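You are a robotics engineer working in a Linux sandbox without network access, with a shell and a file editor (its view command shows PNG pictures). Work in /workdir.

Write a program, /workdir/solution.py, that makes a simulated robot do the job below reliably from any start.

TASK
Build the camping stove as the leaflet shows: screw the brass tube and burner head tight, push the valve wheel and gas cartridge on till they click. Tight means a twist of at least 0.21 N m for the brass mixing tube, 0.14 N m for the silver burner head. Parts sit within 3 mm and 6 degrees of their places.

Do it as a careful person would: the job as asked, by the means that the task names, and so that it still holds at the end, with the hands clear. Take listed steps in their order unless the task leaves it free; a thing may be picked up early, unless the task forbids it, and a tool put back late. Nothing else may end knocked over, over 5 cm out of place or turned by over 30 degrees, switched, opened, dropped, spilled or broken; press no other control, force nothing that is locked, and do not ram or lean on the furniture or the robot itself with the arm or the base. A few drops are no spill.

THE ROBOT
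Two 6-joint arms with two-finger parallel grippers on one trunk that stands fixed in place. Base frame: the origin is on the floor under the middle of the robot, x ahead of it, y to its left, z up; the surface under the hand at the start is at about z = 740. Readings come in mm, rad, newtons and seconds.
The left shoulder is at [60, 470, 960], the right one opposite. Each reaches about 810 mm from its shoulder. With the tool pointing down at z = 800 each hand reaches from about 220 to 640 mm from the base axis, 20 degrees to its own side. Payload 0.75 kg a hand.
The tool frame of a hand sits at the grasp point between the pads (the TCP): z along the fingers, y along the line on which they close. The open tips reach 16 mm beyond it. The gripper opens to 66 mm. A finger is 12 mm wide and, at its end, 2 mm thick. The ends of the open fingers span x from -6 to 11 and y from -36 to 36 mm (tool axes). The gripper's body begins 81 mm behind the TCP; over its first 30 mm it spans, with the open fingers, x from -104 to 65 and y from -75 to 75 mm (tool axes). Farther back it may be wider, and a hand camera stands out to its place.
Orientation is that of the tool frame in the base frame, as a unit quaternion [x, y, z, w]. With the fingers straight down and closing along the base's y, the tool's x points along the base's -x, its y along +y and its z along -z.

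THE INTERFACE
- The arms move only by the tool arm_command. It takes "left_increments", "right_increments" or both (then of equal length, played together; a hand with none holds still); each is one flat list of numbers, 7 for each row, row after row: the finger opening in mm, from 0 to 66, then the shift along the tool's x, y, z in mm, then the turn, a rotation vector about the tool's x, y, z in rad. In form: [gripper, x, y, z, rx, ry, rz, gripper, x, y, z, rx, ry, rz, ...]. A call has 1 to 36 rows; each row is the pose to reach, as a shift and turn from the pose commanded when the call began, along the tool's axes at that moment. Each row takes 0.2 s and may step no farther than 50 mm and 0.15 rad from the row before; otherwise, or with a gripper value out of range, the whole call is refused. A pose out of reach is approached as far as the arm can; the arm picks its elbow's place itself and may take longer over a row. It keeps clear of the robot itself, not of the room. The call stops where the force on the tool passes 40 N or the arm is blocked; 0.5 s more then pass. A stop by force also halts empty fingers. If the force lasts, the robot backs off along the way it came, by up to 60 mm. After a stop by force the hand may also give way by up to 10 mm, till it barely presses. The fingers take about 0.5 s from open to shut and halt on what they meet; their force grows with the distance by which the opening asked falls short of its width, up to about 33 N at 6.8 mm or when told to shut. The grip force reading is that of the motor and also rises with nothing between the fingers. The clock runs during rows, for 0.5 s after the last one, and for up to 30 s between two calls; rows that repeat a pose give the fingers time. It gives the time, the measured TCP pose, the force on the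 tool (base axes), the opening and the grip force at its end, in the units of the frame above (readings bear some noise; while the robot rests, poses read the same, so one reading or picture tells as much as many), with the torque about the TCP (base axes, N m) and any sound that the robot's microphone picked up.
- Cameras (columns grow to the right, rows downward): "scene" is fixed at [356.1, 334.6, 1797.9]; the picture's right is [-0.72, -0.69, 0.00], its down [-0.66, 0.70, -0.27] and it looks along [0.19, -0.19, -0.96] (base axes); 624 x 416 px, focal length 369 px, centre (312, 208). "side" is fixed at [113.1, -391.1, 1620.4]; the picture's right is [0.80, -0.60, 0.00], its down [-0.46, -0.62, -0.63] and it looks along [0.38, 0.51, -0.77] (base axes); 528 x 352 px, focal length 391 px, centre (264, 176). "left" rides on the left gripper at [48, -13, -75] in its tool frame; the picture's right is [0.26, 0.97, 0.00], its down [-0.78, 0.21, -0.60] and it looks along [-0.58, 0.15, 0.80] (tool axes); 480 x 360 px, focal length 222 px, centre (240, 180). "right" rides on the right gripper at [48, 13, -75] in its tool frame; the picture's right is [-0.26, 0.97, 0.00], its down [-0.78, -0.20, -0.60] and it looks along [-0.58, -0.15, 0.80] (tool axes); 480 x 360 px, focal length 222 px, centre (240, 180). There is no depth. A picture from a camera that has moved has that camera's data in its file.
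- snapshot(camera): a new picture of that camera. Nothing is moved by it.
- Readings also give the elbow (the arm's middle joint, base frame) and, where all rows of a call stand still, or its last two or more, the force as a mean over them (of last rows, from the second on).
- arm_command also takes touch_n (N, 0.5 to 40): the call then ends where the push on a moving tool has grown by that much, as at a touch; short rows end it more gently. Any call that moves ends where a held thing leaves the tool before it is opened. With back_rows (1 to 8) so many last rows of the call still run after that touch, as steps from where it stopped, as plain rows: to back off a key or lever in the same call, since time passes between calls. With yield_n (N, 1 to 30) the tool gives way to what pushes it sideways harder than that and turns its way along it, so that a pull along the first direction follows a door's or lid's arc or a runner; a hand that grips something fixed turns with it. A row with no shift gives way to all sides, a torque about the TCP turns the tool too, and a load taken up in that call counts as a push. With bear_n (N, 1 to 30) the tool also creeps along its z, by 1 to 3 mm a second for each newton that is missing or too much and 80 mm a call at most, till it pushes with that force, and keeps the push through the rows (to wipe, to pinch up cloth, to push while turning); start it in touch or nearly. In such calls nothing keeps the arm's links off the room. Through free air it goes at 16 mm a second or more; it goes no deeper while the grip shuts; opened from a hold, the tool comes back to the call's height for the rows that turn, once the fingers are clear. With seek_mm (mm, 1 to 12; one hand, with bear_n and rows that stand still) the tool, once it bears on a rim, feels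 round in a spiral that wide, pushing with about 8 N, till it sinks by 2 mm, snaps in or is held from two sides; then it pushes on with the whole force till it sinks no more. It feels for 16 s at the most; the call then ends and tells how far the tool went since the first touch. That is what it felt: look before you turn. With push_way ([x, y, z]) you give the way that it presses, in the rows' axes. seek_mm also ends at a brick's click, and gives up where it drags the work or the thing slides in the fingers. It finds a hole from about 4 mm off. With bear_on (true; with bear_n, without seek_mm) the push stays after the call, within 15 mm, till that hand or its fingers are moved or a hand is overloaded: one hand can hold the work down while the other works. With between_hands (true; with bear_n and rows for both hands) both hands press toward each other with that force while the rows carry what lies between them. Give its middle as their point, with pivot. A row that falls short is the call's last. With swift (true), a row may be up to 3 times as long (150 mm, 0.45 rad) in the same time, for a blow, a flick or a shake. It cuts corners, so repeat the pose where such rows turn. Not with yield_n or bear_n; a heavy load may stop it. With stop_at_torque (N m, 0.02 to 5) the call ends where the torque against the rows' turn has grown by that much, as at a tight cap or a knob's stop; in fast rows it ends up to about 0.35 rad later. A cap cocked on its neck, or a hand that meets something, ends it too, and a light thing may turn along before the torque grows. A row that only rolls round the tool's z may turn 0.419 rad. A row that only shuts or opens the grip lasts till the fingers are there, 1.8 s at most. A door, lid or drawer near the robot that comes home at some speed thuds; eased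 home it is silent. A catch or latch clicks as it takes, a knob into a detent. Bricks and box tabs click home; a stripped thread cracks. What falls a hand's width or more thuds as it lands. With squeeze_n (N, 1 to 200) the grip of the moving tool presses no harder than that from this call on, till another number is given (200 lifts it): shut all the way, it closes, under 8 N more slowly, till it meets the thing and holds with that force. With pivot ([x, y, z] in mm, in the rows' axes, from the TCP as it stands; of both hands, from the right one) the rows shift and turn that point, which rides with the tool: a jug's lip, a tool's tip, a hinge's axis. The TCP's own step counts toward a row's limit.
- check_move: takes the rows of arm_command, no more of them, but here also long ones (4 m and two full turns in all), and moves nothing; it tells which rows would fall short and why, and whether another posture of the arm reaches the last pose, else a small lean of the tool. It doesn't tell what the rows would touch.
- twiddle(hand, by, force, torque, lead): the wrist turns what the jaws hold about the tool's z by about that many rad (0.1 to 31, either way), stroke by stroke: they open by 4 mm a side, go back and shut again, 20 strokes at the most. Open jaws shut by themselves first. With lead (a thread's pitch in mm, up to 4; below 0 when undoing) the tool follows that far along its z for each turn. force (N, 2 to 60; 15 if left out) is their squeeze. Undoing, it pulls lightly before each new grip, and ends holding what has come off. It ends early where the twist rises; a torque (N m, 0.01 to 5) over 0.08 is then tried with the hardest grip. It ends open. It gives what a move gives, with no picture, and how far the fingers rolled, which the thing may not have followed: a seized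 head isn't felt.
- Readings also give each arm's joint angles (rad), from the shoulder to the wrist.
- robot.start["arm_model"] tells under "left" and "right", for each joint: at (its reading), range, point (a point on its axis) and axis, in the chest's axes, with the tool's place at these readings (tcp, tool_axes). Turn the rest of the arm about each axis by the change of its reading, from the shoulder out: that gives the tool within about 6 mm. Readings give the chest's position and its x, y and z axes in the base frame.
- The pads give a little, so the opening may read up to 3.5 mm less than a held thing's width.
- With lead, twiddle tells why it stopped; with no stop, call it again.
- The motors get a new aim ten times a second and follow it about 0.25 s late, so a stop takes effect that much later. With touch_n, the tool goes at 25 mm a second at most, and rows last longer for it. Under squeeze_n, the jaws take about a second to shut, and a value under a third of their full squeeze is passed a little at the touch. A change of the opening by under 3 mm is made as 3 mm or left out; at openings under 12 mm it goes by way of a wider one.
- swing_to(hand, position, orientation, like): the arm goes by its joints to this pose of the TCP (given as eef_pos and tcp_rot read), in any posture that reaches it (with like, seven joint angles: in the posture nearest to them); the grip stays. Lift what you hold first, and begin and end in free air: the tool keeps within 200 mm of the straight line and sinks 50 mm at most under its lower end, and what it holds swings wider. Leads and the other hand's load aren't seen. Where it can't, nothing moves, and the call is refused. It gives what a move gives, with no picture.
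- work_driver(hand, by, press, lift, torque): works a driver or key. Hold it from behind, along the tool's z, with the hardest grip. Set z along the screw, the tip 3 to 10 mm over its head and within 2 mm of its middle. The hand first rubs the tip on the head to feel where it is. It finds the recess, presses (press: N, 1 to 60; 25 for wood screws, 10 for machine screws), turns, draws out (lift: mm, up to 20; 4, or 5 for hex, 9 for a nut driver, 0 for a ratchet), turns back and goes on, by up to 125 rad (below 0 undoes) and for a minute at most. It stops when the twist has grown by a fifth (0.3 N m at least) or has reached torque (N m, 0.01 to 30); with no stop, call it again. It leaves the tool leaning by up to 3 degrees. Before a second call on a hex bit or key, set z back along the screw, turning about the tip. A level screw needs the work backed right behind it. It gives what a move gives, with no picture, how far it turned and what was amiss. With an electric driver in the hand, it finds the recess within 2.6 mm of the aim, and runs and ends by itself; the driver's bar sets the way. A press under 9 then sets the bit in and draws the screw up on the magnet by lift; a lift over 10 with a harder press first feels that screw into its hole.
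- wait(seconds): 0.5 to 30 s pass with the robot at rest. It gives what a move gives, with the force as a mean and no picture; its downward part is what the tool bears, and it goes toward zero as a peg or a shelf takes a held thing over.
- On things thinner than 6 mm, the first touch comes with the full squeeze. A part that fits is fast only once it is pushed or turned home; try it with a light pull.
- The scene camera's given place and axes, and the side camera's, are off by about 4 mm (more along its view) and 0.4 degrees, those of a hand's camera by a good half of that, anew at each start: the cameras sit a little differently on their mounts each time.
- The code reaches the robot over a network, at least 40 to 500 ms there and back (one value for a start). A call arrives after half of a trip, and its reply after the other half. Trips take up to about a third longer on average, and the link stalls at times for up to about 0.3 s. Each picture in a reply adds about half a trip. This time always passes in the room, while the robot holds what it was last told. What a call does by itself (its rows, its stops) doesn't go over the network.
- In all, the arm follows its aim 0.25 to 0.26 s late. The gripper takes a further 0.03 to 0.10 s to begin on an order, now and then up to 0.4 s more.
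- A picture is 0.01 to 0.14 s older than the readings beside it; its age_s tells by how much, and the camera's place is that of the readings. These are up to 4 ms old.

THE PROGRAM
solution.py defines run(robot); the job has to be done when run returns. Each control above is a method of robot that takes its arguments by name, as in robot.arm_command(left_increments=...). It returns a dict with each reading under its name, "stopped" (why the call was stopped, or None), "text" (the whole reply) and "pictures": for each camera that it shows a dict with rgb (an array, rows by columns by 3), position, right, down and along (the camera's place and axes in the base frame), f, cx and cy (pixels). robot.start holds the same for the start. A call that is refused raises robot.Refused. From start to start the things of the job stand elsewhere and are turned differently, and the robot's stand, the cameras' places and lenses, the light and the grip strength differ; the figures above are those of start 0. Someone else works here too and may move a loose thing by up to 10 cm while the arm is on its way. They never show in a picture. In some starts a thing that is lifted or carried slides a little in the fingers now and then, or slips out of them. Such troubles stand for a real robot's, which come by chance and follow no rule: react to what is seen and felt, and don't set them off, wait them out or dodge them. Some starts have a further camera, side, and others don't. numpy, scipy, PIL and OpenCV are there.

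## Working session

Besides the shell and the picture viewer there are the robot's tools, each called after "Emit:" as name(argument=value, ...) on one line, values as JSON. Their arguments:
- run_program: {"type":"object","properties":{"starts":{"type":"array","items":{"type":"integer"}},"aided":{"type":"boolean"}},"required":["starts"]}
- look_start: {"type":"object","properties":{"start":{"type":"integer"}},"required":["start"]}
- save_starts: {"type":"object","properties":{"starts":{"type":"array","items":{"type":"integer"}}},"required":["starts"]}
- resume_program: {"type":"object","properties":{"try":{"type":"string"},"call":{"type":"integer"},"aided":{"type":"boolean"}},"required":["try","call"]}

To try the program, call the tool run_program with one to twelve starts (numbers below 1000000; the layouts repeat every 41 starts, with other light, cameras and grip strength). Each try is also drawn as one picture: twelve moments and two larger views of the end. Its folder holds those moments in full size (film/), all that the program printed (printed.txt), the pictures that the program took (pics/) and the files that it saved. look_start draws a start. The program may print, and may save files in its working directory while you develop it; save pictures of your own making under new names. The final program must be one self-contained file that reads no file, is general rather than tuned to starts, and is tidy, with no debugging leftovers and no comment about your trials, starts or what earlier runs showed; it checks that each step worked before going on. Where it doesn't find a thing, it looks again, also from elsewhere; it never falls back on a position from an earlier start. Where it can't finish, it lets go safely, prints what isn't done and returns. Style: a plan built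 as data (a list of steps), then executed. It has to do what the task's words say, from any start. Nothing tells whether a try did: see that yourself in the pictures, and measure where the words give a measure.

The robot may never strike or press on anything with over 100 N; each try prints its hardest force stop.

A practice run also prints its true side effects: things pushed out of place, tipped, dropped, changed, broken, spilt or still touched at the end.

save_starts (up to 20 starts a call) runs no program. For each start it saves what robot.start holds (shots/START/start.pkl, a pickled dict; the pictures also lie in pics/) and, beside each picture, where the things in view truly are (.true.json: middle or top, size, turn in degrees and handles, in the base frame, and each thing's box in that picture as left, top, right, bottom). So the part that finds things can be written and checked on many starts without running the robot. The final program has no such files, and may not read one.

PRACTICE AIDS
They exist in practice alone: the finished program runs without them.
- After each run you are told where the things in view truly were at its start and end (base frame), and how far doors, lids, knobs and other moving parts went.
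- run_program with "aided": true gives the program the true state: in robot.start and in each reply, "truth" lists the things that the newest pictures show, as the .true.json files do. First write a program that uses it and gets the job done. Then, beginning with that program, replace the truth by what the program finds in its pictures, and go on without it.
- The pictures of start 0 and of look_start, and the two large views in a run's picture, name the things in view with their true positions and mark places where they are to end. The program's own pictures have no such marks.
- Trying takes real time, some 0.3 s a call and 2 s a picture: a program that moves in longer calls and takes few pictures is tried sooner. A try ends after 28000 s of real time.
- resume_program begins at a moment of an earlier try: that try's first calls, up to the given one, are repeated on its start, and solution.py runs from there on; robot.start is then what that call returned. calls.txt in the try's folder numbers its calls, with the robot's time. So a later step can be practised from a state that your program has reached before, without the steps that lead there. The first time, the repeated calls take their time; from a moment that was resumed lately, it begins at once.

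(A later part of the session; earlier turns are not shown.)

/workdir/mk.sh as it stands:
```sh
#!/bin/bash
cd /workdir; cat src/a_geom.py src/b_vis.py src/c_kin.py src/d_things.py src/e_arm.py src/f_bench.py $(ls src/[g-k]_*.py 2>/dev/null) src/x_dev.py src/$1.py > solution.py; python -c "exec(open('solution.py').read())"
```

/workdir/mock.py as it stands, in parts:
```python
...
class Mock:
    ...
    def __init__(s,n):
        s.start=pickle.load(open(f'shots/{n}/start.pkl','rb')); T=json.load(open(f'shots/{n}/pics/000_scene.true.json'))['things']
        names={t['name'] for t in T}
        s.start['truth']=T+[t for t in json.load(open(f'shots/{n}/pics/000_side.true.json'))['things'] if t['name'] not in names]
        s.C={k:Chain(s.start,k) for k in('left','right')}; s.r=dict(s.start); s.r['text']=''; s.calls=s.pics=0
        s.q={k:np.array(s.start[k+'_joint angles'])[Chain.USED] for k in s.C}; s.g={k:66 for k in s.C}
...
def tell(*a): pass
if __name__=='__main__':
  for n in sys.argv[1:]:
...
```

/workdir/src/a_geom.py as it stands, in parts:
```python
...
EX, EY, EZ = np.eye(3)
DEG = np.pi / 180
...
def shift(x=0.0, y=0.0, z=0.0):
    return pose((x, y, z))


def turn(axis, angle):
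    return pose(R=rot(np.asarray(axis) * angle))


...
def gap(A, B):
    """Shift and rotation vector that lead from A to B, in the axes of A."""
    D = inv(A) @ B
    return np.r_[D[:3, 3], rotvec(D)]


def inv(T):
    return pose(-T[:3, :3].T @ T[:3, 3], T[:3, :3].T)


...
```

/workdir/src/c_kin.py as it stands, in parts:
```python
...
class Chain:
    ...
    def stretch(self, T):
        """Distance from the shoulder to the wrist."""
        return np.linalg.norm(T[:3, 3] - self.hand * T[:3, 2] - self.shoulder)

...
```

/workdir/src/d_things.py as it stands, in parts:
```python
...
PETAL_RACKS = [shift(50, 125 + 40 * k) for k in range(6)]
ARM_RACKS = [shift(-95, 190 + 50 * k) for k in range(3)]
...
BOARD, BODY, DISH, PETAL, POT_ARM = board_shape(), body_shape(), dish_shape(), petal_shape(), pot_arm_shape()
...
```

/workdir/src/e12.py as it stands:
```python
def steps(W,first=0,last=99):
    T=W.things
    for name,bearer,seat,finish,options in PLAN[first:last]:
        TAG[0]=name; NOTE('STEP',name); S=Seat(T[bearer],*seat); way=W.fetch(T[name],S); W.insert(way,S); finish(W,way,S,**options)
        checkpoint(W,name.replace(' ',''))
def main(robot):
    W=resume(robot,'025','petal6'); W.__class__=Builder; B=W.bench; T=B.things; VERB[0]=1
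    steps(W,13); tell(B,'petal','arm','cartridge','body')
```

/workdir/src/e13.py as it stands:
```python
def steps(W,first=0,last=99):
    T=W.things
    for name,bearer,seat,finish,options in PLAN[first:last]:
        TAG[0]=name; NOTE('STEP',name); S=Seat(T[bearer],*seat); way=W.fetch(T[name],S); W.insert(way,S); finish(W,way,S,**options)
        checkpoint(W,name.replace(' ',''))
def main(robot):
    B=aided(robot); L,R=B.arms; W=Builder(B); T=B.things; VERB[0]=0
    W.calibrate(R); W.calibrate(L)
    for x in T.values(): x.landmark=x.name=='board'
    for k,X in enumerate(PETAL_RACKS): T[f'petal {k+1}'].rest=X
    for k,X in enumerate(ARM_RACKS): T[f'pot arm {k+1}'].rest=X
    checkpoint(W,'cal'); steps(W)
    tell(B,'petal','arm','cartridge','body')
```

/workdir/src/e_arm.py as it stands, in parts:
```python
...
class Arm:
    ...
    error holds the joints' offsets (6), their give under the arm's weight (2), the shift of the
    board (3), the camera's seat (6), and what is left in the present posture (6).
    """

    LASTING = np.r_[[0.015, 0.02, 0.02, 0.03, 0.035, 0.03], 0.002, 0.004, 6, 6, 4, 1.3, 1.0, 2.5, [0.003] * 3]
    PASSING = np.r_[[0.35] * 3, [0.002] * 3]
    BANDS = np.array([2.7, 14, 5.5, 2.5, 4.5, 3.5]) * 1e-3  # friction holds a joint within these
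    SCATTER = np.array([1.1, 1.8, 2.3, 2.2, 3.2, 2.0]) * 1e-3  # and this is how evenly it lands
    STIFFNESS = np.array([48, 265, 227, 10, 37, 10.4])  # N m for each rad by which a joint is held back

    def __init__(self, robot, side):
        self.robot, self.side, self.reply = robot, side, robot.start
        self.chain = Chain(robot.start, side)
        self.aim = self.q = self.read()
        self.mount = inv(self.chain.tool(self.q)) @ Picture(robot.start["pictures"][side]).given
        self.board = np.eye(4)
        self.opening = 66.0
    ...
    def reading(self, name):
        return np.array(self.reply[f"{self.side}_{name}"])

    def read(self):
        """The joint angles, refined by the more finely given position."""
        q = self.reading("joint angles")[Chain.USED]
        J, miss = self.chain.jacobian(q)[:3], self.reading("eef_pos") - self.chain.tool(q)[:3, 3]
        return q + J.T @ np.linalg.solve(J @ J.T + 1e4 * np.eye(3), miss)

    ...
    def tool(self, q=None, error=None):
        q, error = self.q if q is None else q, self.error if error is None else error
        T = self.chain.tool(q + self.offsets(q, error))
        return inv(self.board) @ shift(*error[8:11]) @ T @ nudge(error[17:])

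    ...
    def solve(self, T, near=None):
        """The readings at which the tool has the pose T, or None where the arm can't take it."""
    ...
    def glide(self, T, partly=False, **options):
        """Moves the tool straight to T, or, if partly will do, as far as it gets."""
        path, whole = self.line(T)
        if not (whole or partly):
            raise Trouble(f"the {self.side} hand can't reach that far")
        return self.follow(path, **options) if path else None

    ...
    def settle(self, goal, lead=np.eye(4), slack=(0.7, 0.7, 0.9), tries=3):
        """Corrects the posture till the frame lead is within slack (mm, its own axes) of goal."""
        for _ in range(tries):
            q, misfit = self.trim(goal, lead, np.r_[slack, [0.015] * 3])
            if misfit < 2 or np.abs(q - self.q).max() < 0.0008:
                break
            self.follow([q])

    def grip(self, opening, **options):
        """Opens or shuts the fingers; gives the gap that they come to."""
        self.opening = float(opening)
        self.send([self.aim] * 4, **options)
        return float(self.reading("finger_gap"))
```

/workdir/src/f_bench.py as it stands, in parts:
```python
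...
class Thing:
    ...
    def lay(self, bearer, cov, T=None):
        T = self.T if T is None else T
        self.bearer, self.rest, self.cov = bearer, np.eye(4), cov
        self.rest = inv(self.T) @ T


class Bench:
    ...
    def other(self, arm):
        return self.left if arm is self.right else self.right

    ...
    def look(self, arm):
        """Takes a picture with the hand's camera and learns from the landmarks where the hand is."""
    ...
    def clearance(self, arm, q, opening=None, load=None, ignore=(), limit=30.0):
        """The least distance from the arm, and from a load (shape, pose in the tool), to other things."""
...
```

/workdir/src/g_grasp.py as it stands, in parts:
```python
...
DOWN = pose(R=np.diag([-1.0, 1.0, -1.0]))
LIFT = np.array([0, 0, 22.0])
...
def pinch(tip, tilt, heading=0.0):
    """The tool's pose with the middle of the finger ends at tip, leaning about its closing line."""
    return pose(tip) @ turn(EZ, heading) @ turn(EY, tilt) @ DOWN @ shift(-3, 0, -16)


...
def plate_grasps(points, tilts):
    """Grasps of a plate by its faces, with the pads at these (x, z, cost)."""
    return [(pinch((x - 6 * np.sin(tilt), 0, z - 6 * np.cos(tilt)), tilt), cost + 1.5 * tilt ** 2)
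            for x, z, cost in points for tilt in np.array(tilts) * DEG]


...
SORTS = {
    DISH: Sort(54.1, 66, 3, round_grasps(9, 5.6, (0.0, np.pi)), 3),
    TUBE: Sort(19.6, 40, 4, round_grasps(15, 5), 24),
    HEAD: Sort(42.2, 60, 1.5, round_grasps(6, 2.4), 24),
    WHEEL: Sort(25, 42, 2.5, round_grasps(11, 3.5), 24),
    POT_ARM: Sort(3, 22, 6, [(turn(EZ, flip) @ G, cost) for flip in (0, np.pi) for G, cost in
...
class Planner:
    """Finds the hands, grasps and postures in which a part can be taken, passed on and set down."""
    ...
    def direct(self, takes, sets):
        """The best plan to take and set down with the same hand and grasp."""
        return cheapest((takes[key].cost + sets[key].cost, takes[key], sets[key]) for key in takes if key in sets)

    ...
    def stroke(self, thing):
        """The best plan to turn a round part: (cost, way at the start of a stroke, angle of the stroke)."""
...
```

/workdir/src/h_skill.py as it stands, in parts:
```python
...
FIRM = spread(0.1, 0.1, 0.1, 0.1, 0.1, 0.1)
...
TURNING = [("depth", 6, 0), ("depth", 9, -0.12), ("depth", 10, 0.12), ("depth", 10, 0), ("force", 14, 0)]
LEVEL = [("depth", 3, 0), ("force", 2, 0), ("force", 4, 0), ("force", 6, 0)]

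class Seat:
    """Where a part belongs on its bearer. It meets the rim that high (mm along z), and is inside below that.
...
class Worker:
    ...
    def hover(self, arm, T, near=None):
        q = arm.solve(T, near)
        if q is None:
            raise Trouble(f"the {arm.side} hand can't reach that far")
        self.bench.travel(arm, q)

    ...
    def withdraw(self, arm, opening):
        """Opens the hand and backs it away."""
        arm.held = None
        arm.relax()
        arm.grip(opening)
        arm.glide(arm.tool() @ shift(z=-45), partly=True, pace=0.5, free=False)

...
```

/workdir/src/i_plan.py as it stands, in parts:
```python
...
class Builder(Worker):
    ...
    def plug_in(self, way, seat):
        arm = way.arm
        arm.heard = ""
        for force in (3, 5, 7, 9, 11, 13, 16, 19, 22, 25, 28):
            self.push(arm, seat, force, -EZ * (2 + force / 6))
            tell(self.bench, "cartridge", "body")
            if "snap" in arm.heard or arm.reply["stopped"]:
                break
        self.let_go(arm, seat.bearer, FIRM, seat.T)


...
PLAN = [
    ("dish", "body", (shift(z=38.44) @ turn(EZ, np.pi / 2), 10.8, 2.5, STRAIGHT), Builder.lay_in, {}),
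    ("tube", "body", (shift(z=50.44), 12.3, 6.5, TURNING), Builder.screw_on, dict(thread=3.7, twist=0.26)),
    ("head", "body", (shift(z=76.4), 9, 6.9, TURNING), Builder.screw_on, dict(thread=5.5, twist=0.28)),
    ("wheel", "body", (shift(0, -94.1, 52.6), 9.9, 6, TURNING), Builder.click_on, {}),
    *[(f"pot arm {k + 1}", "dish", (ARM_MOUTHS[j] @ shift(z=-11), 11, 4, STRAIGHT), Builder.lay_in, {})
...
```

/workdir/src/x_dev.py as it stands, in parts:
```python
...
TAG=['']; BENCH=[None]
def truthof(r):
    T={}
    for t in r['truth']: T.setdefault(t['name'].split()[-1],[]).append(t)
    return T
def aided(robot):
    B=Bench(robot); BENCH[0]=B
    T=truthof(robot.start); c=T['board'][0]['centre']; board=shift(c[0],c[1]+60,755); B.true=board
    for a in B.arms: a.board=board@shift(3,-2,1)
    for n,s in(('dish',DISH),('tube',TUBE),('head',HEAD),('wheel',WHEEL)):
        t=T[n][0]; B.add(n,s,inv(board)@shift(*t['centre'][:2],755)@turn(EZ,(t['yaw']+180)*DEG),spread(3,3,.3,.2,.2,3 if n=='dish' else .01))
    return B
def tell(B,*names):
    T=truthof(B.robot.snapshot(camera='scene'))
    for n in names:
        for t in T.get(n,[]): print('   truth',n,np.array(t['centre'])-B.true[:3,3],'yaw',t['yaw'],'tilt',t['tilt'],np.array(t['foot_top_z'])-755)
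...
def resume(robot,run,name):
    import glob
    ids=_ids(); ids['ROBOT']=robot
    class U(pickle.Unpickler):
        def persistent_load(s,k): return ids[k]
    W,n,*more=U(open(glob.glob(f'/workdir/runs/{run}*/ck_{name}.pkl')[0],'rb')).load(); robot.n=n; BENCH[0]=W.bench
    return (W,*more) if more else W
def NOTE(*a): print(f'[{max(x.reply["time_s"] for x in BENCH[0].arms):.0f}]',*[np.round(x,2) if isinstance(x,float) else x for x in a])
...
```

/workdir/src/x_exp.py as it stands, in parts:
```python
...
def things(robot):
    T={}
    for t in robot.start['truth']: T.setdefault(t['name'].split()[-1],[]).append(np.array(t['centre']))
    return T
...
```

Emit:
resume_program(try="025_start15", call=700, aided=true)

```text
start 15: the program ran to its end; ended at 1496 s after 37 calls; force stops 0; side effects: none; picture: runs/027_start15/film.png
truly, at the start (base frame, mm): black slotted dish middle [431.0, -276.0, 763.0], turned -152.0 degrees; steel pot arm middle [324.0, 439.0, 789.0], turned 0.0 degrees; steel pot arm middle [324.0, 389.0, 789.0], turned 0.0 degrees; steel pot arm middle [324.0, 339.0, 789.0], turned 0.0 degrees; gold wind petal middle [458.0, 474.0, 784.0], turned 0.0 degrees; gold wind petal middle [458.0, 434.0, 784.0], turned 0.0 degrees; gold wind petal middle [458.0, 394.0, 784.0], turned 0.0 degrees; gold wind petal middle [458.0, 354.0, 784.0], turned 0.0 degrees; gold wind petal middle [458.0, 314.0, 784.0], turned 0.0 degrees; gold wind petal middle [458.0, 274.0, 784.0], turned 0.0 degrees; brass mixing tube middle [352.0, -150.0, 772.0], turned -23.0 degrees; silver burner head middle [319.0, 68.0, 762.0], turned 174.0 degrees; black valve wheel middle [431.0, -70.0, 763.0], turned 19.0 degrees; blue gas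 cartridge middle [523.0, -83.0, 787.0], turned -180.0 degrees; stove board middle [408.0, 90.0, 753.0], turned -90.0 degrees; orange stove body middle [408.0, 116.0, 786.0], turned -90.0 degrees
truly, at the end (base frame, mm): black slotted dish middle [408.0, 151.0, 801.0], turned 150.0 degrees; steel pot arm middle [366.0, 126.0, 831.0], turned -150.0 degrees; steel pot arm middle [408.0, 200.0, 831.0], turned 91.0 degrees; steel pot arm middle [451.0, 126.0, 831.0], turned -30.0 degrees; gold wind petal middle [438.0, 203.0, 825.0], turned -30.0 degrees; gold wind petal middle [469.0, 151.0, 825.0], turned -90.0 degrees; gold wind petal middle [377.0, 203.0, 825.0], turned 30.0 degrees; gold wind petal middle [347.0, 150.0, 825.0], turned -89.0 degrees; gold wind petal middle [379.0, 97.0, 825.0], turned -29.0 degrees; gold wind petal middle [439.0, 98.0, 825.0], turned -150.0 degrees; brass mixing tube middle [408.0, 150.0, 823.0], turned -26.0 degrees; silver burner head middle [408.0, 150.0, 838.0], turned 170.0 degrees; black valve wheel middle [408.0, 56.0, 816.0], turned 29.0 degrees; blue gas cartridge middle [408.0, -55.0, 788.0], turned 176.0 degrees; stove board middle [408.0, 90.0, 753.0], turned -90.0 degrees; orange stove body middle [408.0, 117.0, 786.0], turned -90.0 degrees
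 16.4 -> [-0.06 -0.13 17.06  0.12  0.15  0.06] [-7.9 -9.2  3.7]
[1470]   toward [0. 0.] 12.4 -> [-0.13 -1.57 14.79 -0.01  0.13 -0.11] [ -7.9 -10.2   3.6]
  r look n200 sup0.78 z0.4 [ 0.02 -0.02 -0.03 -0.03 -0.01 -0.  ]
  r body n728 sup0.65 z1.7 [ 0.21 -0.14  0.12 -0.17 -0.24  0.01]
  r tight n110 sup0.81 z1.6 [ 0.09  0.03 -0.63 -0.01 -0.06  0.04]
  r cartridge n111 sup0.84 z1.1 [ 0.22  0.04 -1.29 -0.02 -0.14  0.03]
[1474]   toward [0. 0.] 5.4 -> [-1.06 -0.19  7.69 -0.23  0.19 -0.27] [ -8.7 -12.2   3.6]
[1476]   push 2 -> [-0.11 -0.11  6.34 -0.22 -0.17 -0.35] [ 0.2 -4.5 -0.2]
[1478]   push 4 -> [ 0.19 -0.13  5.55 -0.41 -0.33 -0.49] [ -8.3 -18.1  -1.9]
[1479]   push 6 -> [ 1.42  0.93  3.77 -0.45 -0.72 -0.74] [ -5.  -15.9   0.1]
[1481]   push 3 -> [ 0.58  1.27  3.62 -0.54 -0.29 -0.56] [ -9.1 -15.5   1.6]
   truth cartridge [   0. -209.   33.] yaw 141.0 tilt 90 [ 0. 66.]
   truth body [  0. -33.  32.] yaw -90.0 tilt 0 [ 0. 64.]
[1483]   push 5 -> [-0.04  1.31  3.54 -0.44 -0.12 -0.53] [ -6.9 -16.1   4.7]
   truth cartridge [   0. -209.   33.] yaw 162.0 tilt 90 [ 0. 65.]
   truth body [  0. -33.  32.] yaw -90.0 tilt 0 [ 0. 63.]
[1486]   push 7 -> [ 0.27  1.12  3.2  -0.45 -0.45 -0.73] [ -4.  -16.7   5. ]
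   truth cartridge [   0. -209.   33.] yaw 173.0 tilt 90 [ 0. 65.]
   truth body [  0. -33.  31.] yaw -90.0 tilt 0 [ 0. 63.]
[1488]   push 9 -> [ 1.32  0.89  1.45 -0.81 -0.86 -1.04] [ -8.7 -25.4   4.9]
   truth cartridge [  -1. -207.   33.] yaw 175.0 tilt 90 [ 0. 66.]
   truth body [  0. -33.  31.] yaw -90.0 tilt 0 [ 0. 63.]
  !! call 732 arm_command t=1489.9 ['heard: snap'] {'heard': 'snap'}
[1490]   push 11 -> [ 1.04  0.48 -0.86 -1.18 -0.86 -1.14] [-12.8 -33.2   6.4]
   truth cartridge [  -1. -205.   33.] yaw 175.0 tilt 90 [ 0. 66.]
   truth body [  0. -33.  31.] yaw -90.0 tilt 0 [ 0. 63.]
CHECKPOINT cartridge call 736
   truth petal [30. 53. 70.] yaw -30.0 tilt 23 [43. 97.]
   truth petal [61.  1. 70.] yaw -90.0 tilt 23 [42. 97.]
   truth petal [-31.  53.  70.] yaw 30.0 tilt 23 [43. 97.]
   truth petal [-61.   0.  70.] yaw -89.0 tilt 23 [42. 98.]
   truth petal [-29. -53.  70.] yaw -29.0 tilt 23 [42. 98.]
   truth petal [ 31. -52.  70.] yaw -150.0 tilt 23 [42. 97.]
   truth arm [-42. -24.  76.] yaw -150.0 tilt 0 [ 42. 110.]
   truth arm [ 0. 50. 76.] yaw 91.0 tilt 0 [ 42. 110.]
   truth arm [ 43. -24.  76.] yaw -30.0 tilt 0 [ 42. 110.]
   truth cartridge [   0. -205.   33.] yaw 176.0 tilt 90 [ 0. 66.]
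   truth body [  0. -33.  31.] yaw -90.0 tilt 0 [ 0. 63.]
```

```bash
cd /workdir; sed -i 's/STIFFNESS = np.array(\[48,/STIFFNESS = np.array([80,/' src/e_arm.py; sed -i 's/for force in (3, 5, 7, 9, 11, 13, 16, 19, 22, 25, 28):/for force in range(8, 37, 2):/; s/("force", 2, 0), ("force", 4, 0), ("force", 6, 0)\]/("force", 3, 0), ("force", 6, 0), ("force", 9, 0)]/' src/i_plan.py src/h_skill.py
cat > t4.py <<'E'
"""planning-only feasibility: python t4.py STARTS"""
exec(open('dv.py').read())
_s=open('src/x_dev.py').read(); exec(_s[_s.index('def truthof'):_s.index('def tell')]); BENCH=[None]
class Rob:
    def __init__(s,n):
        s.start=pickle.load(open(f'shots/{n}/start.pkl','rb')); T=json.load(open(f'shots/{n}/pics/000_scene.true.json'))['things']
        names={t['name'] for t in T}
        s.start['truth']=T+[t for t in json.load(open(f'shots/{n}/pics/000_side.true.json'))['things'] if t['name'] not in names]
def setup(n):
    B=aided(Rob(n)); P=Planner(B); T=B.things
    for a in B.arms: a.board=B.true; a.q=a.chain.solve(shift(370,np.sign(a.chain.shoulder[1])*400,1040)@DOWN)
    for k,X in enumerate(PETAL_RACKS): T[f'petal {k+1}'].rest=X
    for k,X in enumerate(ARM_RACKS): T[f'pot arm {k+1}'].rest=X
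    return B,P,T
def d(w): 
    t=w.arm.tool(w.q); return f'{w.arm.side[0]}{np.degrees(np.arccos(-t[2,2])):.0f}'
def best(o): return (lambda w:f'{d(w)}:{w.cost:.1f}')(min(o.values(),key=lambda w:w.cost)) if o else 'NONE'
if __name__=='__main__':
  for n in map(int,sys.argv[1:]):
    B,P,T=setup(n); t0=time.time(); out=[]
    for name,bearer,seat,finish,options in PLAN:
        t=T[name]; S=Seat(T[bearer],*seat)
        a=P.options(t,t.T,LIFT); b=P.options(t,S.T,S.T[:3,2]*(S.rim+8)+S.lift); c,_,w=P.direct(a,b)
        az=np.degrees(np.arctan2(S.T[1,3],S.T[0,3]))%360
        s=f"{name[:3]}{f'{az:.0f}' if name[0]=='p' else ''} "+(f'{d(w)}:{c:.1f}' if w else '--')
        if c>4: s+=f'[{best(a)}>{best(b)}'+(f' R{(P.meeting if SORTS[t.shape].flat else P.halt)(t,a,b)[0]:.1f}' if a and b else '')+']'
        t.lay(S.bearer,FIRM,S.T)
        if 'twist' in options: c,w,span=P.stroke(t); s+=f' S{d(w)}:{c:.1f},{span:.1f}' if w else ' S--'
        out.append(s)
    print(n,B.true[:2,3],' | '.join(out),f'{time.time()-t0:.0f}s',flush=True)
E
export OMP_NUM_THREADS=1; (python t4.py 0 1 2 3 7 8 9 10 > v/o1.txt 2>&1 &  python t4.py 12 15 17 18 20 25 28 39 > v/o2.txt 2>&1; wait); cat v/o1.txt v/o2.txt
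```

```text
0 [558. 150.] dis --[r0:0.1>l20:0.4 Rinf] | tub l50:7.6[r20:0.5>l10:0.4 R1.9] Sl10:4.0,2.1 | hea --[r30:1.5>l10:0.3 R3.2] Sl20:4.0,2.1 | whe l40:4.6[r0:0.0>l30:1.0 R2.4] | pot330 l20:0.5 | pot90 l10:0.3 | pot210 l10:0.4 | pet300 --[l20:0.1>r61:4.2 R5.5] | pet240 l26:0.8 | pet180 l20:0.1 | pet120 l20:0.1 | pet360 --[l10:0.0>NONE] | pet60 l20:0.5 | car --[NONE>r36:0.8] 20s
/workdir/t4.py:16: RuntimeWarning: invalid value encountered in arccos
  t=w.arm.tool(w.q); return f'{w.arm.side[0]}{np.degrees(np.arccos(-t[2,2])):.0f}'
1 [558. 200.] dis --[r0:0.0>l10:0.1 R3.6] | tub l20:1.1 Sl0:2.6,2.9 | hea l50:7.2[r20:0.5>l10:0.1 R2.0] Slnan:2.5,2.9 | whe l40:5.9[r30:2.2>l20:0.5 R4.2] | pot330 l20:0.4 | pot90 l10:0.2 | pot210 l10:0.2 | pet300 l61:6.8[l20:0.1>l71:4.0 Rinf] | pet240 l20:0.2 | pet180 l20:0.1 | pet120 l20:0.1 | pet360 --[l10:0.0>NONE] | pet60 l20:0.3 | car --[NONE>r36:1.4] 17s
2 [508. 150.] dis --[r0:0.0>l10:0.1 R7.8] | tub l10:0.2 Sl0:2.3,2.9 | hea l30:3.9 Sl0:2.3,2.9 | whe r40:3.8 | pot330 l10:0.2 | pot90 l0:0.1 | pot210 l0:0.1 | pet300 --[l10:0.0>r52:2.2 R3.4] | pet240 l20:0.2 | pet180 l20:0.1 | pet120 l20:0.1 | pet360 l52:5.9[l0:0.0>l52:1.9 Rinf] | pet60 l20:0.1 | car r31:3.6 16s
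3 [508. 100.] dis r50:6.8[r0:0.0>l10:0.3 R2.9] | tub --[NONE>l10:0.2] Sl10:3.3,2.4 | hea r40:6.0[r10:0.3>l10:0.2 R1.8] Sl10:3.2,2.4 | whe l20:1.6 | pot330 l20:0.4 | pot90 l10:0.2 | pot210 l10:0.3 | pet300 --[l10:0.1>r43:1.0 R3.2] | pet240 l26:0.9 | pet180 l20:0.1 | pet120 l20:0.1 | pet360 l52:5.3[l0:0.0>l61:2.7 Rinf] | pet60 l20:0.1 | car r31:2.4 19s
7 [458.  50.] dis r30:2.5 | tub r30:2.1 Sl10:3.1,2.6 | hea r30:2.1 Sl10:3.0,2.6 | whe r10:0.4 | pot330 l20:0.4 | pot90 l10:0.2 | pot210 l10:0.4 | pet300 --[l10:0.0>r34:0.2 R2.4] | pet240 l26:1.1 | pet180 l20:0.1 | pet120 l17:0.1 | pet360 l52:3.4 | pet60 l20:0.1 | car r18:0.4 18s
8 [508.   0.] dis r20:2.0 | tub r20:1.9 Sr30:7.1,1.6 | hea r30:2.0 Sr30:7.1,1.6 | whe r10:0.5 | pot330 l40:1.7 | pot90 l30:0.8 | pot210 --[l0:0.0>r20:0.2 Rinf] | pet300 --[l20:0.5>r34:0.3 R2.4] | pet240 --[l20:0.2>r17:0.1 R2.5] | pet180 l26:0.2 | pet120 l20:0.1 | pet360 --[l10:0.0>NONE] | pet60 l26:0.9 | car r18:0.8 19s
9 [558. 100.] dis --[r0:0.0>l20:0.6 R4.4] | tub --[r20:0.8>l20:0.6 R2.4] Sl20:5.4,1.8 | hea r50:8.8[r0:0.0>l20:0.5 R1.9] Sl30:5.4,1.8 | whe l30:2.8 | pot330 l30:1.2 | pot90 l20:0.6 | pot210 l30:1.5 | pet300 --[l20:0.3>r52:2.0 R3.6] | pet240 l34:1.9 | pet180 l20:0.2 | pet120 l20:0.2 | pet360 --[l10:0.1>NONE] | pet60 l26:0.8 | car r36:5.8[r36:4.2>r25:0.3 R7.1] 26s
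10 [458.   0.] dis r20:1.1 | tub r20:1.1 Sl20:5.1,1.8 | hea r20:0.9 Sl20:5.2,1.8 | whe r0:0.2 | pot330 l30:0.9 | pot90 l20:0.4 | pot210 --[l0:0.0>r10:0.1 Rinf] | pet300 --[l20:0.2>r26:0.1 R2.3] | pet240 l34:3.2 | pet180 l20:0.1 | pet120 l17:0.1 | pet360 l52:4.6[l0:0.0>l61:2.6 Rinf] | pet60 l20:0.3 | car r10:0.2 20s
/workdir/t4.py:16: RuntimeWarning: invalid value encountered in arccos
  t=w.arm.tool(w.q); return f'{w.arm.side[0]}{np.degrees(np.arccos(-t[2,2])):.0f}'
12 [458. 200.] dis l50:7.4[r0:0.0>lnan:0.0 R2.6] | tub l10:0.3 Sl0:2.2,2.9 | hea l10:0.3 Sl0:2.2,2.9 | whe r40:4.0[r10:0.2>l0:0.1 R0.5] | pot330 l0:0.0 | pot90 l0:0.1 | pot210 l0:0.1 | pet300 l26:0.8 | pet240 l17:0.0 | pet180 l20:0.1 | pet120 l20:0.1 | pet360 l26:0.6 | pet60 l17:0.0 | car r31:2.6 20s
15 [408. 150.] dis r50:6.8[r0:0.0>l0:0.0 R0.5] | tub l30:3.7 Sl0:2.2,2.9 | hea l0:0.0 Sl0:2.2,2.9 | whe r20:1.1 | pot330 l0:0.0 | pot90 l0:0.2 | pot210 l0:0.1 | pet300 l26:1.0 | pet240 l17:0.0 | pet180 l20:0.1 | pet120 l20:0.1 | pet360 l20:0.2 | pet60 l17:0.0 | car r18:0.5 20s
17 [458. 150.] dis --[r0:0.0>l0:0.0 R1.7] | tub l40:4.3[r10:0.3>l0:0.0 R0.7] Sl0:2.1,2.9 | hea l0:0.0 Sl0:2.1,2.9 | whe l10:0.3 | pot330 l10:0.1 | pot90 l0:0.1 | pot210 l0:0.1 | pet300 l52:4.7[l0:0.0>r43:1.1 R3.0] | pet240 l20:0.1 | pet180 l20:0.1 | pet120 l20:0.1 | pet360 l26:1.0 | pet60 l17:0.0 | car r31:1.5 20s
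18 [408. 100.] dis r30:2.8 | tub l0:0.0 Sl0:2.2,2.9 | hea r30:2.3 Sl0:2.2,2.9 | whe l10:0.3 | pot330 l10:0.1 | pot90 l0:0.2 | pot210 l0:0.1 | pet300 --[l0:0.0>r34:0.2 R2.6] | pet240 l20:0.1 | pet180 l20:0.1 | pet120 l17:0.1 | pet360 l26:0.6 | pet60 l17:0.0 | car r18:0.2 20s
20 [408.  50.] dis r20:1.4 | tub l10:0.4 Sl0:2.3,2.9 | hea r20:1.1 Slnan:2.2,2.9 | whe r0:0.2 | pot330 l10:0.2 | pot90 l0:0.2 | pot210 l0:0.1 | pet300 --[l0:0.0>r26:0.1 R2.4] | pet240 l20:0.6 | pet180 l20:0.1 | pet120 l17:0.1 | pet360 l26:1.6 | pet60 l17:0.0 | car r10:0.1 20s
25 [408.   0.] dis r10:0.6 | tub r10:0.4 Sl10:3.4,2.4 | hea r10:0.3 Sl10:3.4,2.4 | whe r0:0.0 | pot330 l20:0.5 | pot90 l10:0.2 | pot210 l10:1.7 | pet300 --[l10:0.0>r20:0.0 R2.3] | pet240 l34:2.2 | pet180 l20:0.1 | pet120 l17:0.1 | pet360 l43:2.4 | pet60 l20:0.1 | car r10:0.1 21s
28 [458. 100.] dis r40:4.8[r0:0.0>l10:0.1 R1.4] | tub l10:0.2 Sl0:2.2,2.9 | hea l0:0.1 Sl0:2.2,2.9 | whe r20:1.0 | pot330 l10:0.2 | pot90 lnan:0.2 | pot210 l0:0.1 | pet300 --[l0:0.0>r34:0.5 R2.9] | pet240 l20:0.3 | pet180 l20:0.1 | pet120 l20:0.1 | pet360 l34:2.7 | pet60 l17:0.0 | car r18:0.7 21s
39 [558.  50.] dis r40:6.1[r0:0.0>l30:1.2 R6.2] | tub r40:5.4[r0:0.0>l30:1.1 R3.0] Sl30:7.2,1.3 | hea l30:2.3 Sl30:7.1,1.3 | whe r30:2.1 | pot330 l40:1.7 | pot90 l30:1.3 | pot210 --[l0:0.0>r40:0.8 Rinf] | pet300 --[l20:0.7>r43:1.0 R3.0] | pet240 l34:4.3[l30:0.3>r26:2.5 R8.7] | pet180 l26:0.3 | pet120 l20:0.3 | pet360 --[l20:0.1>NONE] | pet60 l26:1.3 | car r36:3.9 19s
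```

```bash
cd /workdir; cat > t9.py <<'E'
exec(open('t4.py').read().split("if __name__")[0])
def upto(n,k):
    B,P,T=setup(n)
    for name,bearer,seat,finish,options in PLAN[:k]:
        S=Seat(T[bearer],*seat); T[name].lay(S.bearer,FIRM,S.T)
    name,bearer,seat,_,_=PLAN[k]
    return B,P,T,T[name],Seat(T[bearer],*seat)
def who(B,arm,q,opening,t):
    r={x.name:B.clearance(arm,q,opening,ignore=[y for y in B.things.values() if y is not x]+[B.other(arm)]) for x in B.things.values() if x is not t}
    return [(k,round(v)) for k,v in sorted(r.items(),key=lambda kv:kv[1])[:2]]
if __name__=='__main__':
  for n in map(int,sys.argv[1:]):
    B,P,T,t,S=upto(n,11); arm=B.left; print(n,B.true[:2,3],arm.chain.low,arm.chain.high)
    for x,z in((0,38),(14,40),(20,42)):
      for tilt in range(50,100,10):
        for sg in(1,-1):
          for U in SORTS[PETAL].turns:
            G=plate_grasps([(-x*sg,z,0)],[tilt*sg])[0][0] if 0 else plate_grasps([(x*sg,z,0)],[tilt*sg])[0][0]
            tool=S.T@U@G
            if tool[1,2]>0: continue
            st=arm.chain.stretch(B.true@tool); q=arm.chain.solve(B.true@tool)
            if st<606: print(x,z,tilt*sg,'camera','up' if tool[2,0]>0 else 'down',round(st),q,who(B,arm,q,20,t))
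E
python t9.py 0 39
```

```text
0 [558. 150.] [-3.05 -1.82  0.03 -3.05 -1.83 -3.05] [3.05 1.22 3.11 3.05 2.2  3.05]
0 38 60 camera up 606 [0.23 1.41 0.21 1.07 1.49 1.89] [('pot arm 2', 12), ('pot arm 1', 13)]
0 38 70 camera up 595 [0.21 1.29 0.57 1.28 1.39 1.64] [('board', 3), ('pot arm 2', 8)]
0 38 -70 camera down 597 [ 0.21  1.3   0.54  1.27  1.39 -1.48] [('pot arm 2', 9), ('pot arm 1', 14)]
0 38 80 camera up 588 [0.2  1.29 0.68 1.47 1.37 1.49] [('board', -13), ('table', 1)]
0 38 -80 camera down 589 [ 0.2   1.29  0.67  1.47  1.37 -1.64] [('pot arm 2', 7), ('petal 4', 14)]
0 38 90 camera up 584 [0.19 1.33 0.74 1.66 1.4  1.36] [('board', -21), ('table', -18)]
0 38 -90 camera down 584 [ 0.19  1.32  0.73  1.66  1.4  -1.76] [('pot arm 2', 9), ('petal 4', 10)]
14 40 60 camera up 603 [0.21 1.33 0.38 1.08 1.47 1.81] [('dish', 20), ('pot arm 2', 20)]
14 40 -60 camera down 605 [ 0.21  1.36  0.29  1.08  1.49 -1.28] [('dish', 18), ('pot arm 2', 19)]
14 40 70 camera up 593 [0.18 1.27 0.61 1.27 1.4  1.62] [('board', 2), ('pot arm 2', 20)]
14 40 -70 camera down 595 [ 0.19  1.27  0.58  1.27  1.41 -1.5 ] [('pot arm 2', 19), ('dish', 20)]
14 40 80 camera up 586 [0.17 1.28 0.71 1.47 1.39 1.47] [('board', -15), ('table', 3)]
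14 40 -80 camera down 587 [ 0.17  1.27  0.7   1.46  1.39 -1.65] [('board', 18), ('pot arm 2', 21)]
14 40 90 camera up 582 [0.17 1.31 0.76 1.65 1.42 1.35] [('table', -16), ('board', -12)]
14 40 -90 camera down 582 [ 0.17  1.31  0.76  1.65  1.42 -1.77] [('board', 5), ('dish', 17)]
20 42 60 camera up 603 [0.2  1.31 0.4  1.08 1.48 1.8 ] [('board', 19), ('dish', 22)]
20 42 -60 camera down 605 [ 0.2   1.34  0.33  1.08  1.49 -1.3 ] [('dish', 19), ('pot arm 1', 26)]
20 42 70 camera up 592 [0.17 1.26 0.62 1.27 1.41 1.61] [('board', 2), ('dish', 24)]
20 42 -70 camera down 594 [ 0.18  1.26  0.59  1.27  1.41 -1.51] [('dish', 21), ('pot arm 2', 27)]
20 42 80 camera up 585 [0.16 1.27 0.72 1.46 1.4  1.47] [('board', -14), ('table', 4)]
20 42 -80 camera down 586 [ 0.16  1.27  0.71  1.46  1.4  -1.65] [('board', 19), ('pot arm 2', 24)]
20 42 90 camera up 581 [0.16 1.31 0.77 1.65 1.43 1.35] [('table', -15), ('board', -11)]
20 42 -90 camera down 581 [ 0.16  1.3   0.77  1.65  1.43 -1.77] [('board', 6), ('dish', 21)]
39 [558.  50.] [-3.05 -1.82  0.03 -3.05 -1.83 -3.05] [3.05 1.22 3.11 3.05 2.2  3.05]
20 42 90 camera up 604 [0.33 1.52 0.33 1.66 1.26 1.58] [('table', -15), ('board', -11)]
20 42 -90 camera down 605 [ 0.33  1.52  0.31  1.66  1.25 -1.54] [('board', 6), ('dish', 21)]
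```

```bash
cd /workdir
python - <<'E'
s=open('src/e13.py').read()
open('src/e12.py','w').write(s[:s.index('def main')]+'''def main(robot):
    W=resume(robot,'024','arm3'); W.__class__=Builder; B=W.bench; T=B.things; VERB[0]=1; arm=B.left; TAG[0]='drag'
    G=ARM_RACKS[2]@pinch((0,0,2.5),0,-np.pi/2)
    if arm.solve(G) is None or abs(arm.solve(G)[5])>1.7: G=ARM_RACKS[2]@pinch((0,0,2.5),0,np.pi/2)
    arm.opening=46; W.hover(arm,G@shift(z=-45)); B.look(arm); arm.glide(G@shift(z=-12),pace=.5); B.look(arm); arm.glide(G,pace=.4); arm.settle(G); print('gap',arm.grip(0))
    for a in (1,2,3,4,5,6,7,8,9,10):
        c=shift(0,-230); goal=c@turn(EZ,a*DEG)@inv(c)@G
        st=arm.glide(goal,pace=.25,free=False); NOTE(a,gap(goal,arm.tool())*[1,1,1,57,57,57],arm.reading('wrist_force'),arm.reading('finger_gap')); tell(B,'board','body')
        if st: break
    W.withdraw(arm,46); tell(B,'board','body','arm')
''')
E
./mk.sh e12
```

```text
(no output)
```

Emit:
resume_program(try="024_start15", call=550, aided=true)

```text
start 15: the program ran to its end; ended at 1182 s after 26 calls; force stops 0; side effects: none; picture: runs/028_start15/film.png
truly, at the start (base frame, mm): black slotted dish middle [431.0, -276.0, 763.0], turned -152.0 degrees; steel pot arm middle [324.0, 439.0, 789.0], turned 0.0 degrees; steel pot arm middle [324.0, 389.0, 789.0], turned 0.0 degrees; steel pot arm middle [324.0, 339.0, 789.0], turned 0.0 degrees; gold wind petal middle [458.0, 474.0, 784.0], turned 0.0 degrees; gold wind petal middle [458.0, 434.0, 784.0], turned 0.0 degrees; gold wind petal middle [458.0, 394.0, 784.0], turned 0.0 degrees; gold wind petal middle [458.0, 354.0, 784.0], turned 0.0 degrees; gold wind petal middle [458.0, 314.0, 784.0], turned 0.0 degrees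; gold wind petal middle [458.0, 274.0, 784.0], turned 0.0 degrees; brass mixing tube middle [352.0, -150.0, 772.0], turned -23.0 degrees; silver burner head middle [319.0, 68.0, 762.0], turned 174.0 degrees; black valve wheel middle [431.0, -70.0, 763.0], turned 19.0 degrees; blue gas cartridge middle [523.0, -83.0, 787.0], turned -180.0 degrees; stove board middle [408.0, 90.0, 753.0], turned -90.0 degrees; orange stove body middle [408.0, 116.0, 786.0], turned -90.0 degrees
truly, at the end (base frame, mm): black slotted dish middle [388.0, 144.0, 801.0], turned 152.0 degrees; steel pot arm middle [347.0, 118.0, 831.0], turned -148.0 degrees; steel pot arm middle [386.0, 193.0, 831.0], turned 92.0 degrees; steel pot arm middle [432.0, 121.0, 831.0], turned -27.0 degrees; gold wind petal middle [426.0, 468.0, 784.0], turned 2.0 degrees; gold wind petal middle [428.0, 428.0, 784.0], turned 2.0 degrees; gold wind petal middle [429.0, 388.0, 784.0], turned 2.0 degrees; gold wind petal middle [431.0, 348.0, 784.0], turned 2.0 degrees; gold wind petal middle [432.0, 308.0, 784.0], turned 2.0 degrees; gold wind petal middle [434.0, 268.0, 784.0], turned 2.0 degrees; silver burner head middle [388.0, 144.0, 838.0], turned 172.0 degrees; black valve wheel middle [392.0, 50.0, 816.0], turned 31.0 degrees; blue gas cartridge middle [513.0, -85.0, 787.0], turned -177.0 degrees; orange stove body middle [389.0, 111.0, 786.0], turned -88.0 degrees; green hiking shorts middle [479.0, -593.0, 773.0], its own corners (two of the hem, then the upper outer ends) [[431.0, -583.0, 741.0], [437.0, -700.0, 741.0], [546.0, -714.0, 745.0], [572.0, -565.0, 743.0]], the middle of its top edge [500.0, -669.0, 741.0], 19% lying open; stove board middle [391.0, 84.0, 753.0], turned -88.0 degrees
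  l look n565 sup0.79 z0.6 [ 0.16  0.16 -0.04  0.05 -0.01 -0.02]
  l look n456 sup0.83 z1.0 [ 0.21 -0.08  0.13  0.05 -0.    0.01]
gap 27.1
[1158] 1 [ 1.58  6.17 -1.09 -1.08 -0.12  0.75] [ 17.6   0.4 -19.6] 27.1
   truth board [ -1. -61.  -2.] yaw -90.0 tilt 0 [-15.  12.]
   truth body [ -2. -34.  32.] yaw -90.0 tilt 0 [ 0. 63.]
[1160] 2 [ 1.38  8.46 -2.68 -1.68 -0.27  0.98] [ 16.3   2.4 -17.4] 27.1
   truth board [ -5. -62.  -2.] yaw -89.0 tilt 0 [-15.  12.]
   truth body [ -5. -35.  32.] yaw -89.0 tilt 0 [ 0. 63.]
[1163] 3 [ 1.32 10.94 -4.38 -1.84 -0.16  1.35] [ 20.6   0.7 -12.6] 27.1
   truth board [ -8. -63.  -2.] yaw -89.0 tilt 0 [-15.  12.]
   truth body [ -9. -36.  32.] yaw -89.0 tilt 0 [ 0. 63.]
[1166] 4 [ 1.07 14.01 -5.42 -2.64 -0.36  1.59] [ 19.9   3.7 -10.8] 27.1
   truth board [-11. -64.  -2.] yaw -88.0 tilt 0 [-15.  12.]
   truth body [-13. -37.  32.] yaw -88.0 tilt 0 [ 0. 63.]
[1169] 5 [ 1.31 16.9  -7.33 -3.12 -0.59  2.03] [21.3  3.3 -6.4] 27.1
   truth board [-15. -65.  -2.] yaw -88.0 tilt 0 [-15.  12.]
   truth body [-16. -38.  32.] yaw -88.0 tilt 0 [ 0. 63.]
[1172] 6 [ 0.6  23.4  -6.4  -3.69 -0.87  1.98] [26.9  4.3  4.9] 27.4
   truth board [-16. -66.  -2.] yaw -88.0 tilt 0 [-15.  12.]
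   truth body [-17. -39.  32.] yaw -88.0 tilt 0 [ 0. 63.]
  !! call 571 arm_command t=1174.5 ['stopped in row 6 (left hand): the held thing left the tool; the commanded pose is now the measured one'] {}
[1174] 7 [ 1.29 19.48 -8.78 -2.96 -0.98  0.33] [-1.   1.7 -0.3] 0.0
   truth board [-17. -66.  -2.] yaw -88.0 tilt 0 [-15.  12.]
   truth body [-19. -39.  32.] yaw -88.0 tilt 0 [ 0. 63.]
   truth board [-17. -66.  -2.] yaw -88.0 tilt 0 [-15.  12.]
   truth body [-19. -39.  31.] yaw -88.0 tilt 0 [ 0. 63.]
   truth arm [-61. -32.  76.] yaw -148.0 tilt 0 [ 42. 110.]
   truth arm [-22.  43.  76.] yaw 92.0 tilt 0 [ 42. 110.]
   truth arm [ 24. -29.  76.] yaw -27.0 tilt 0 [ 42. 110.]
```

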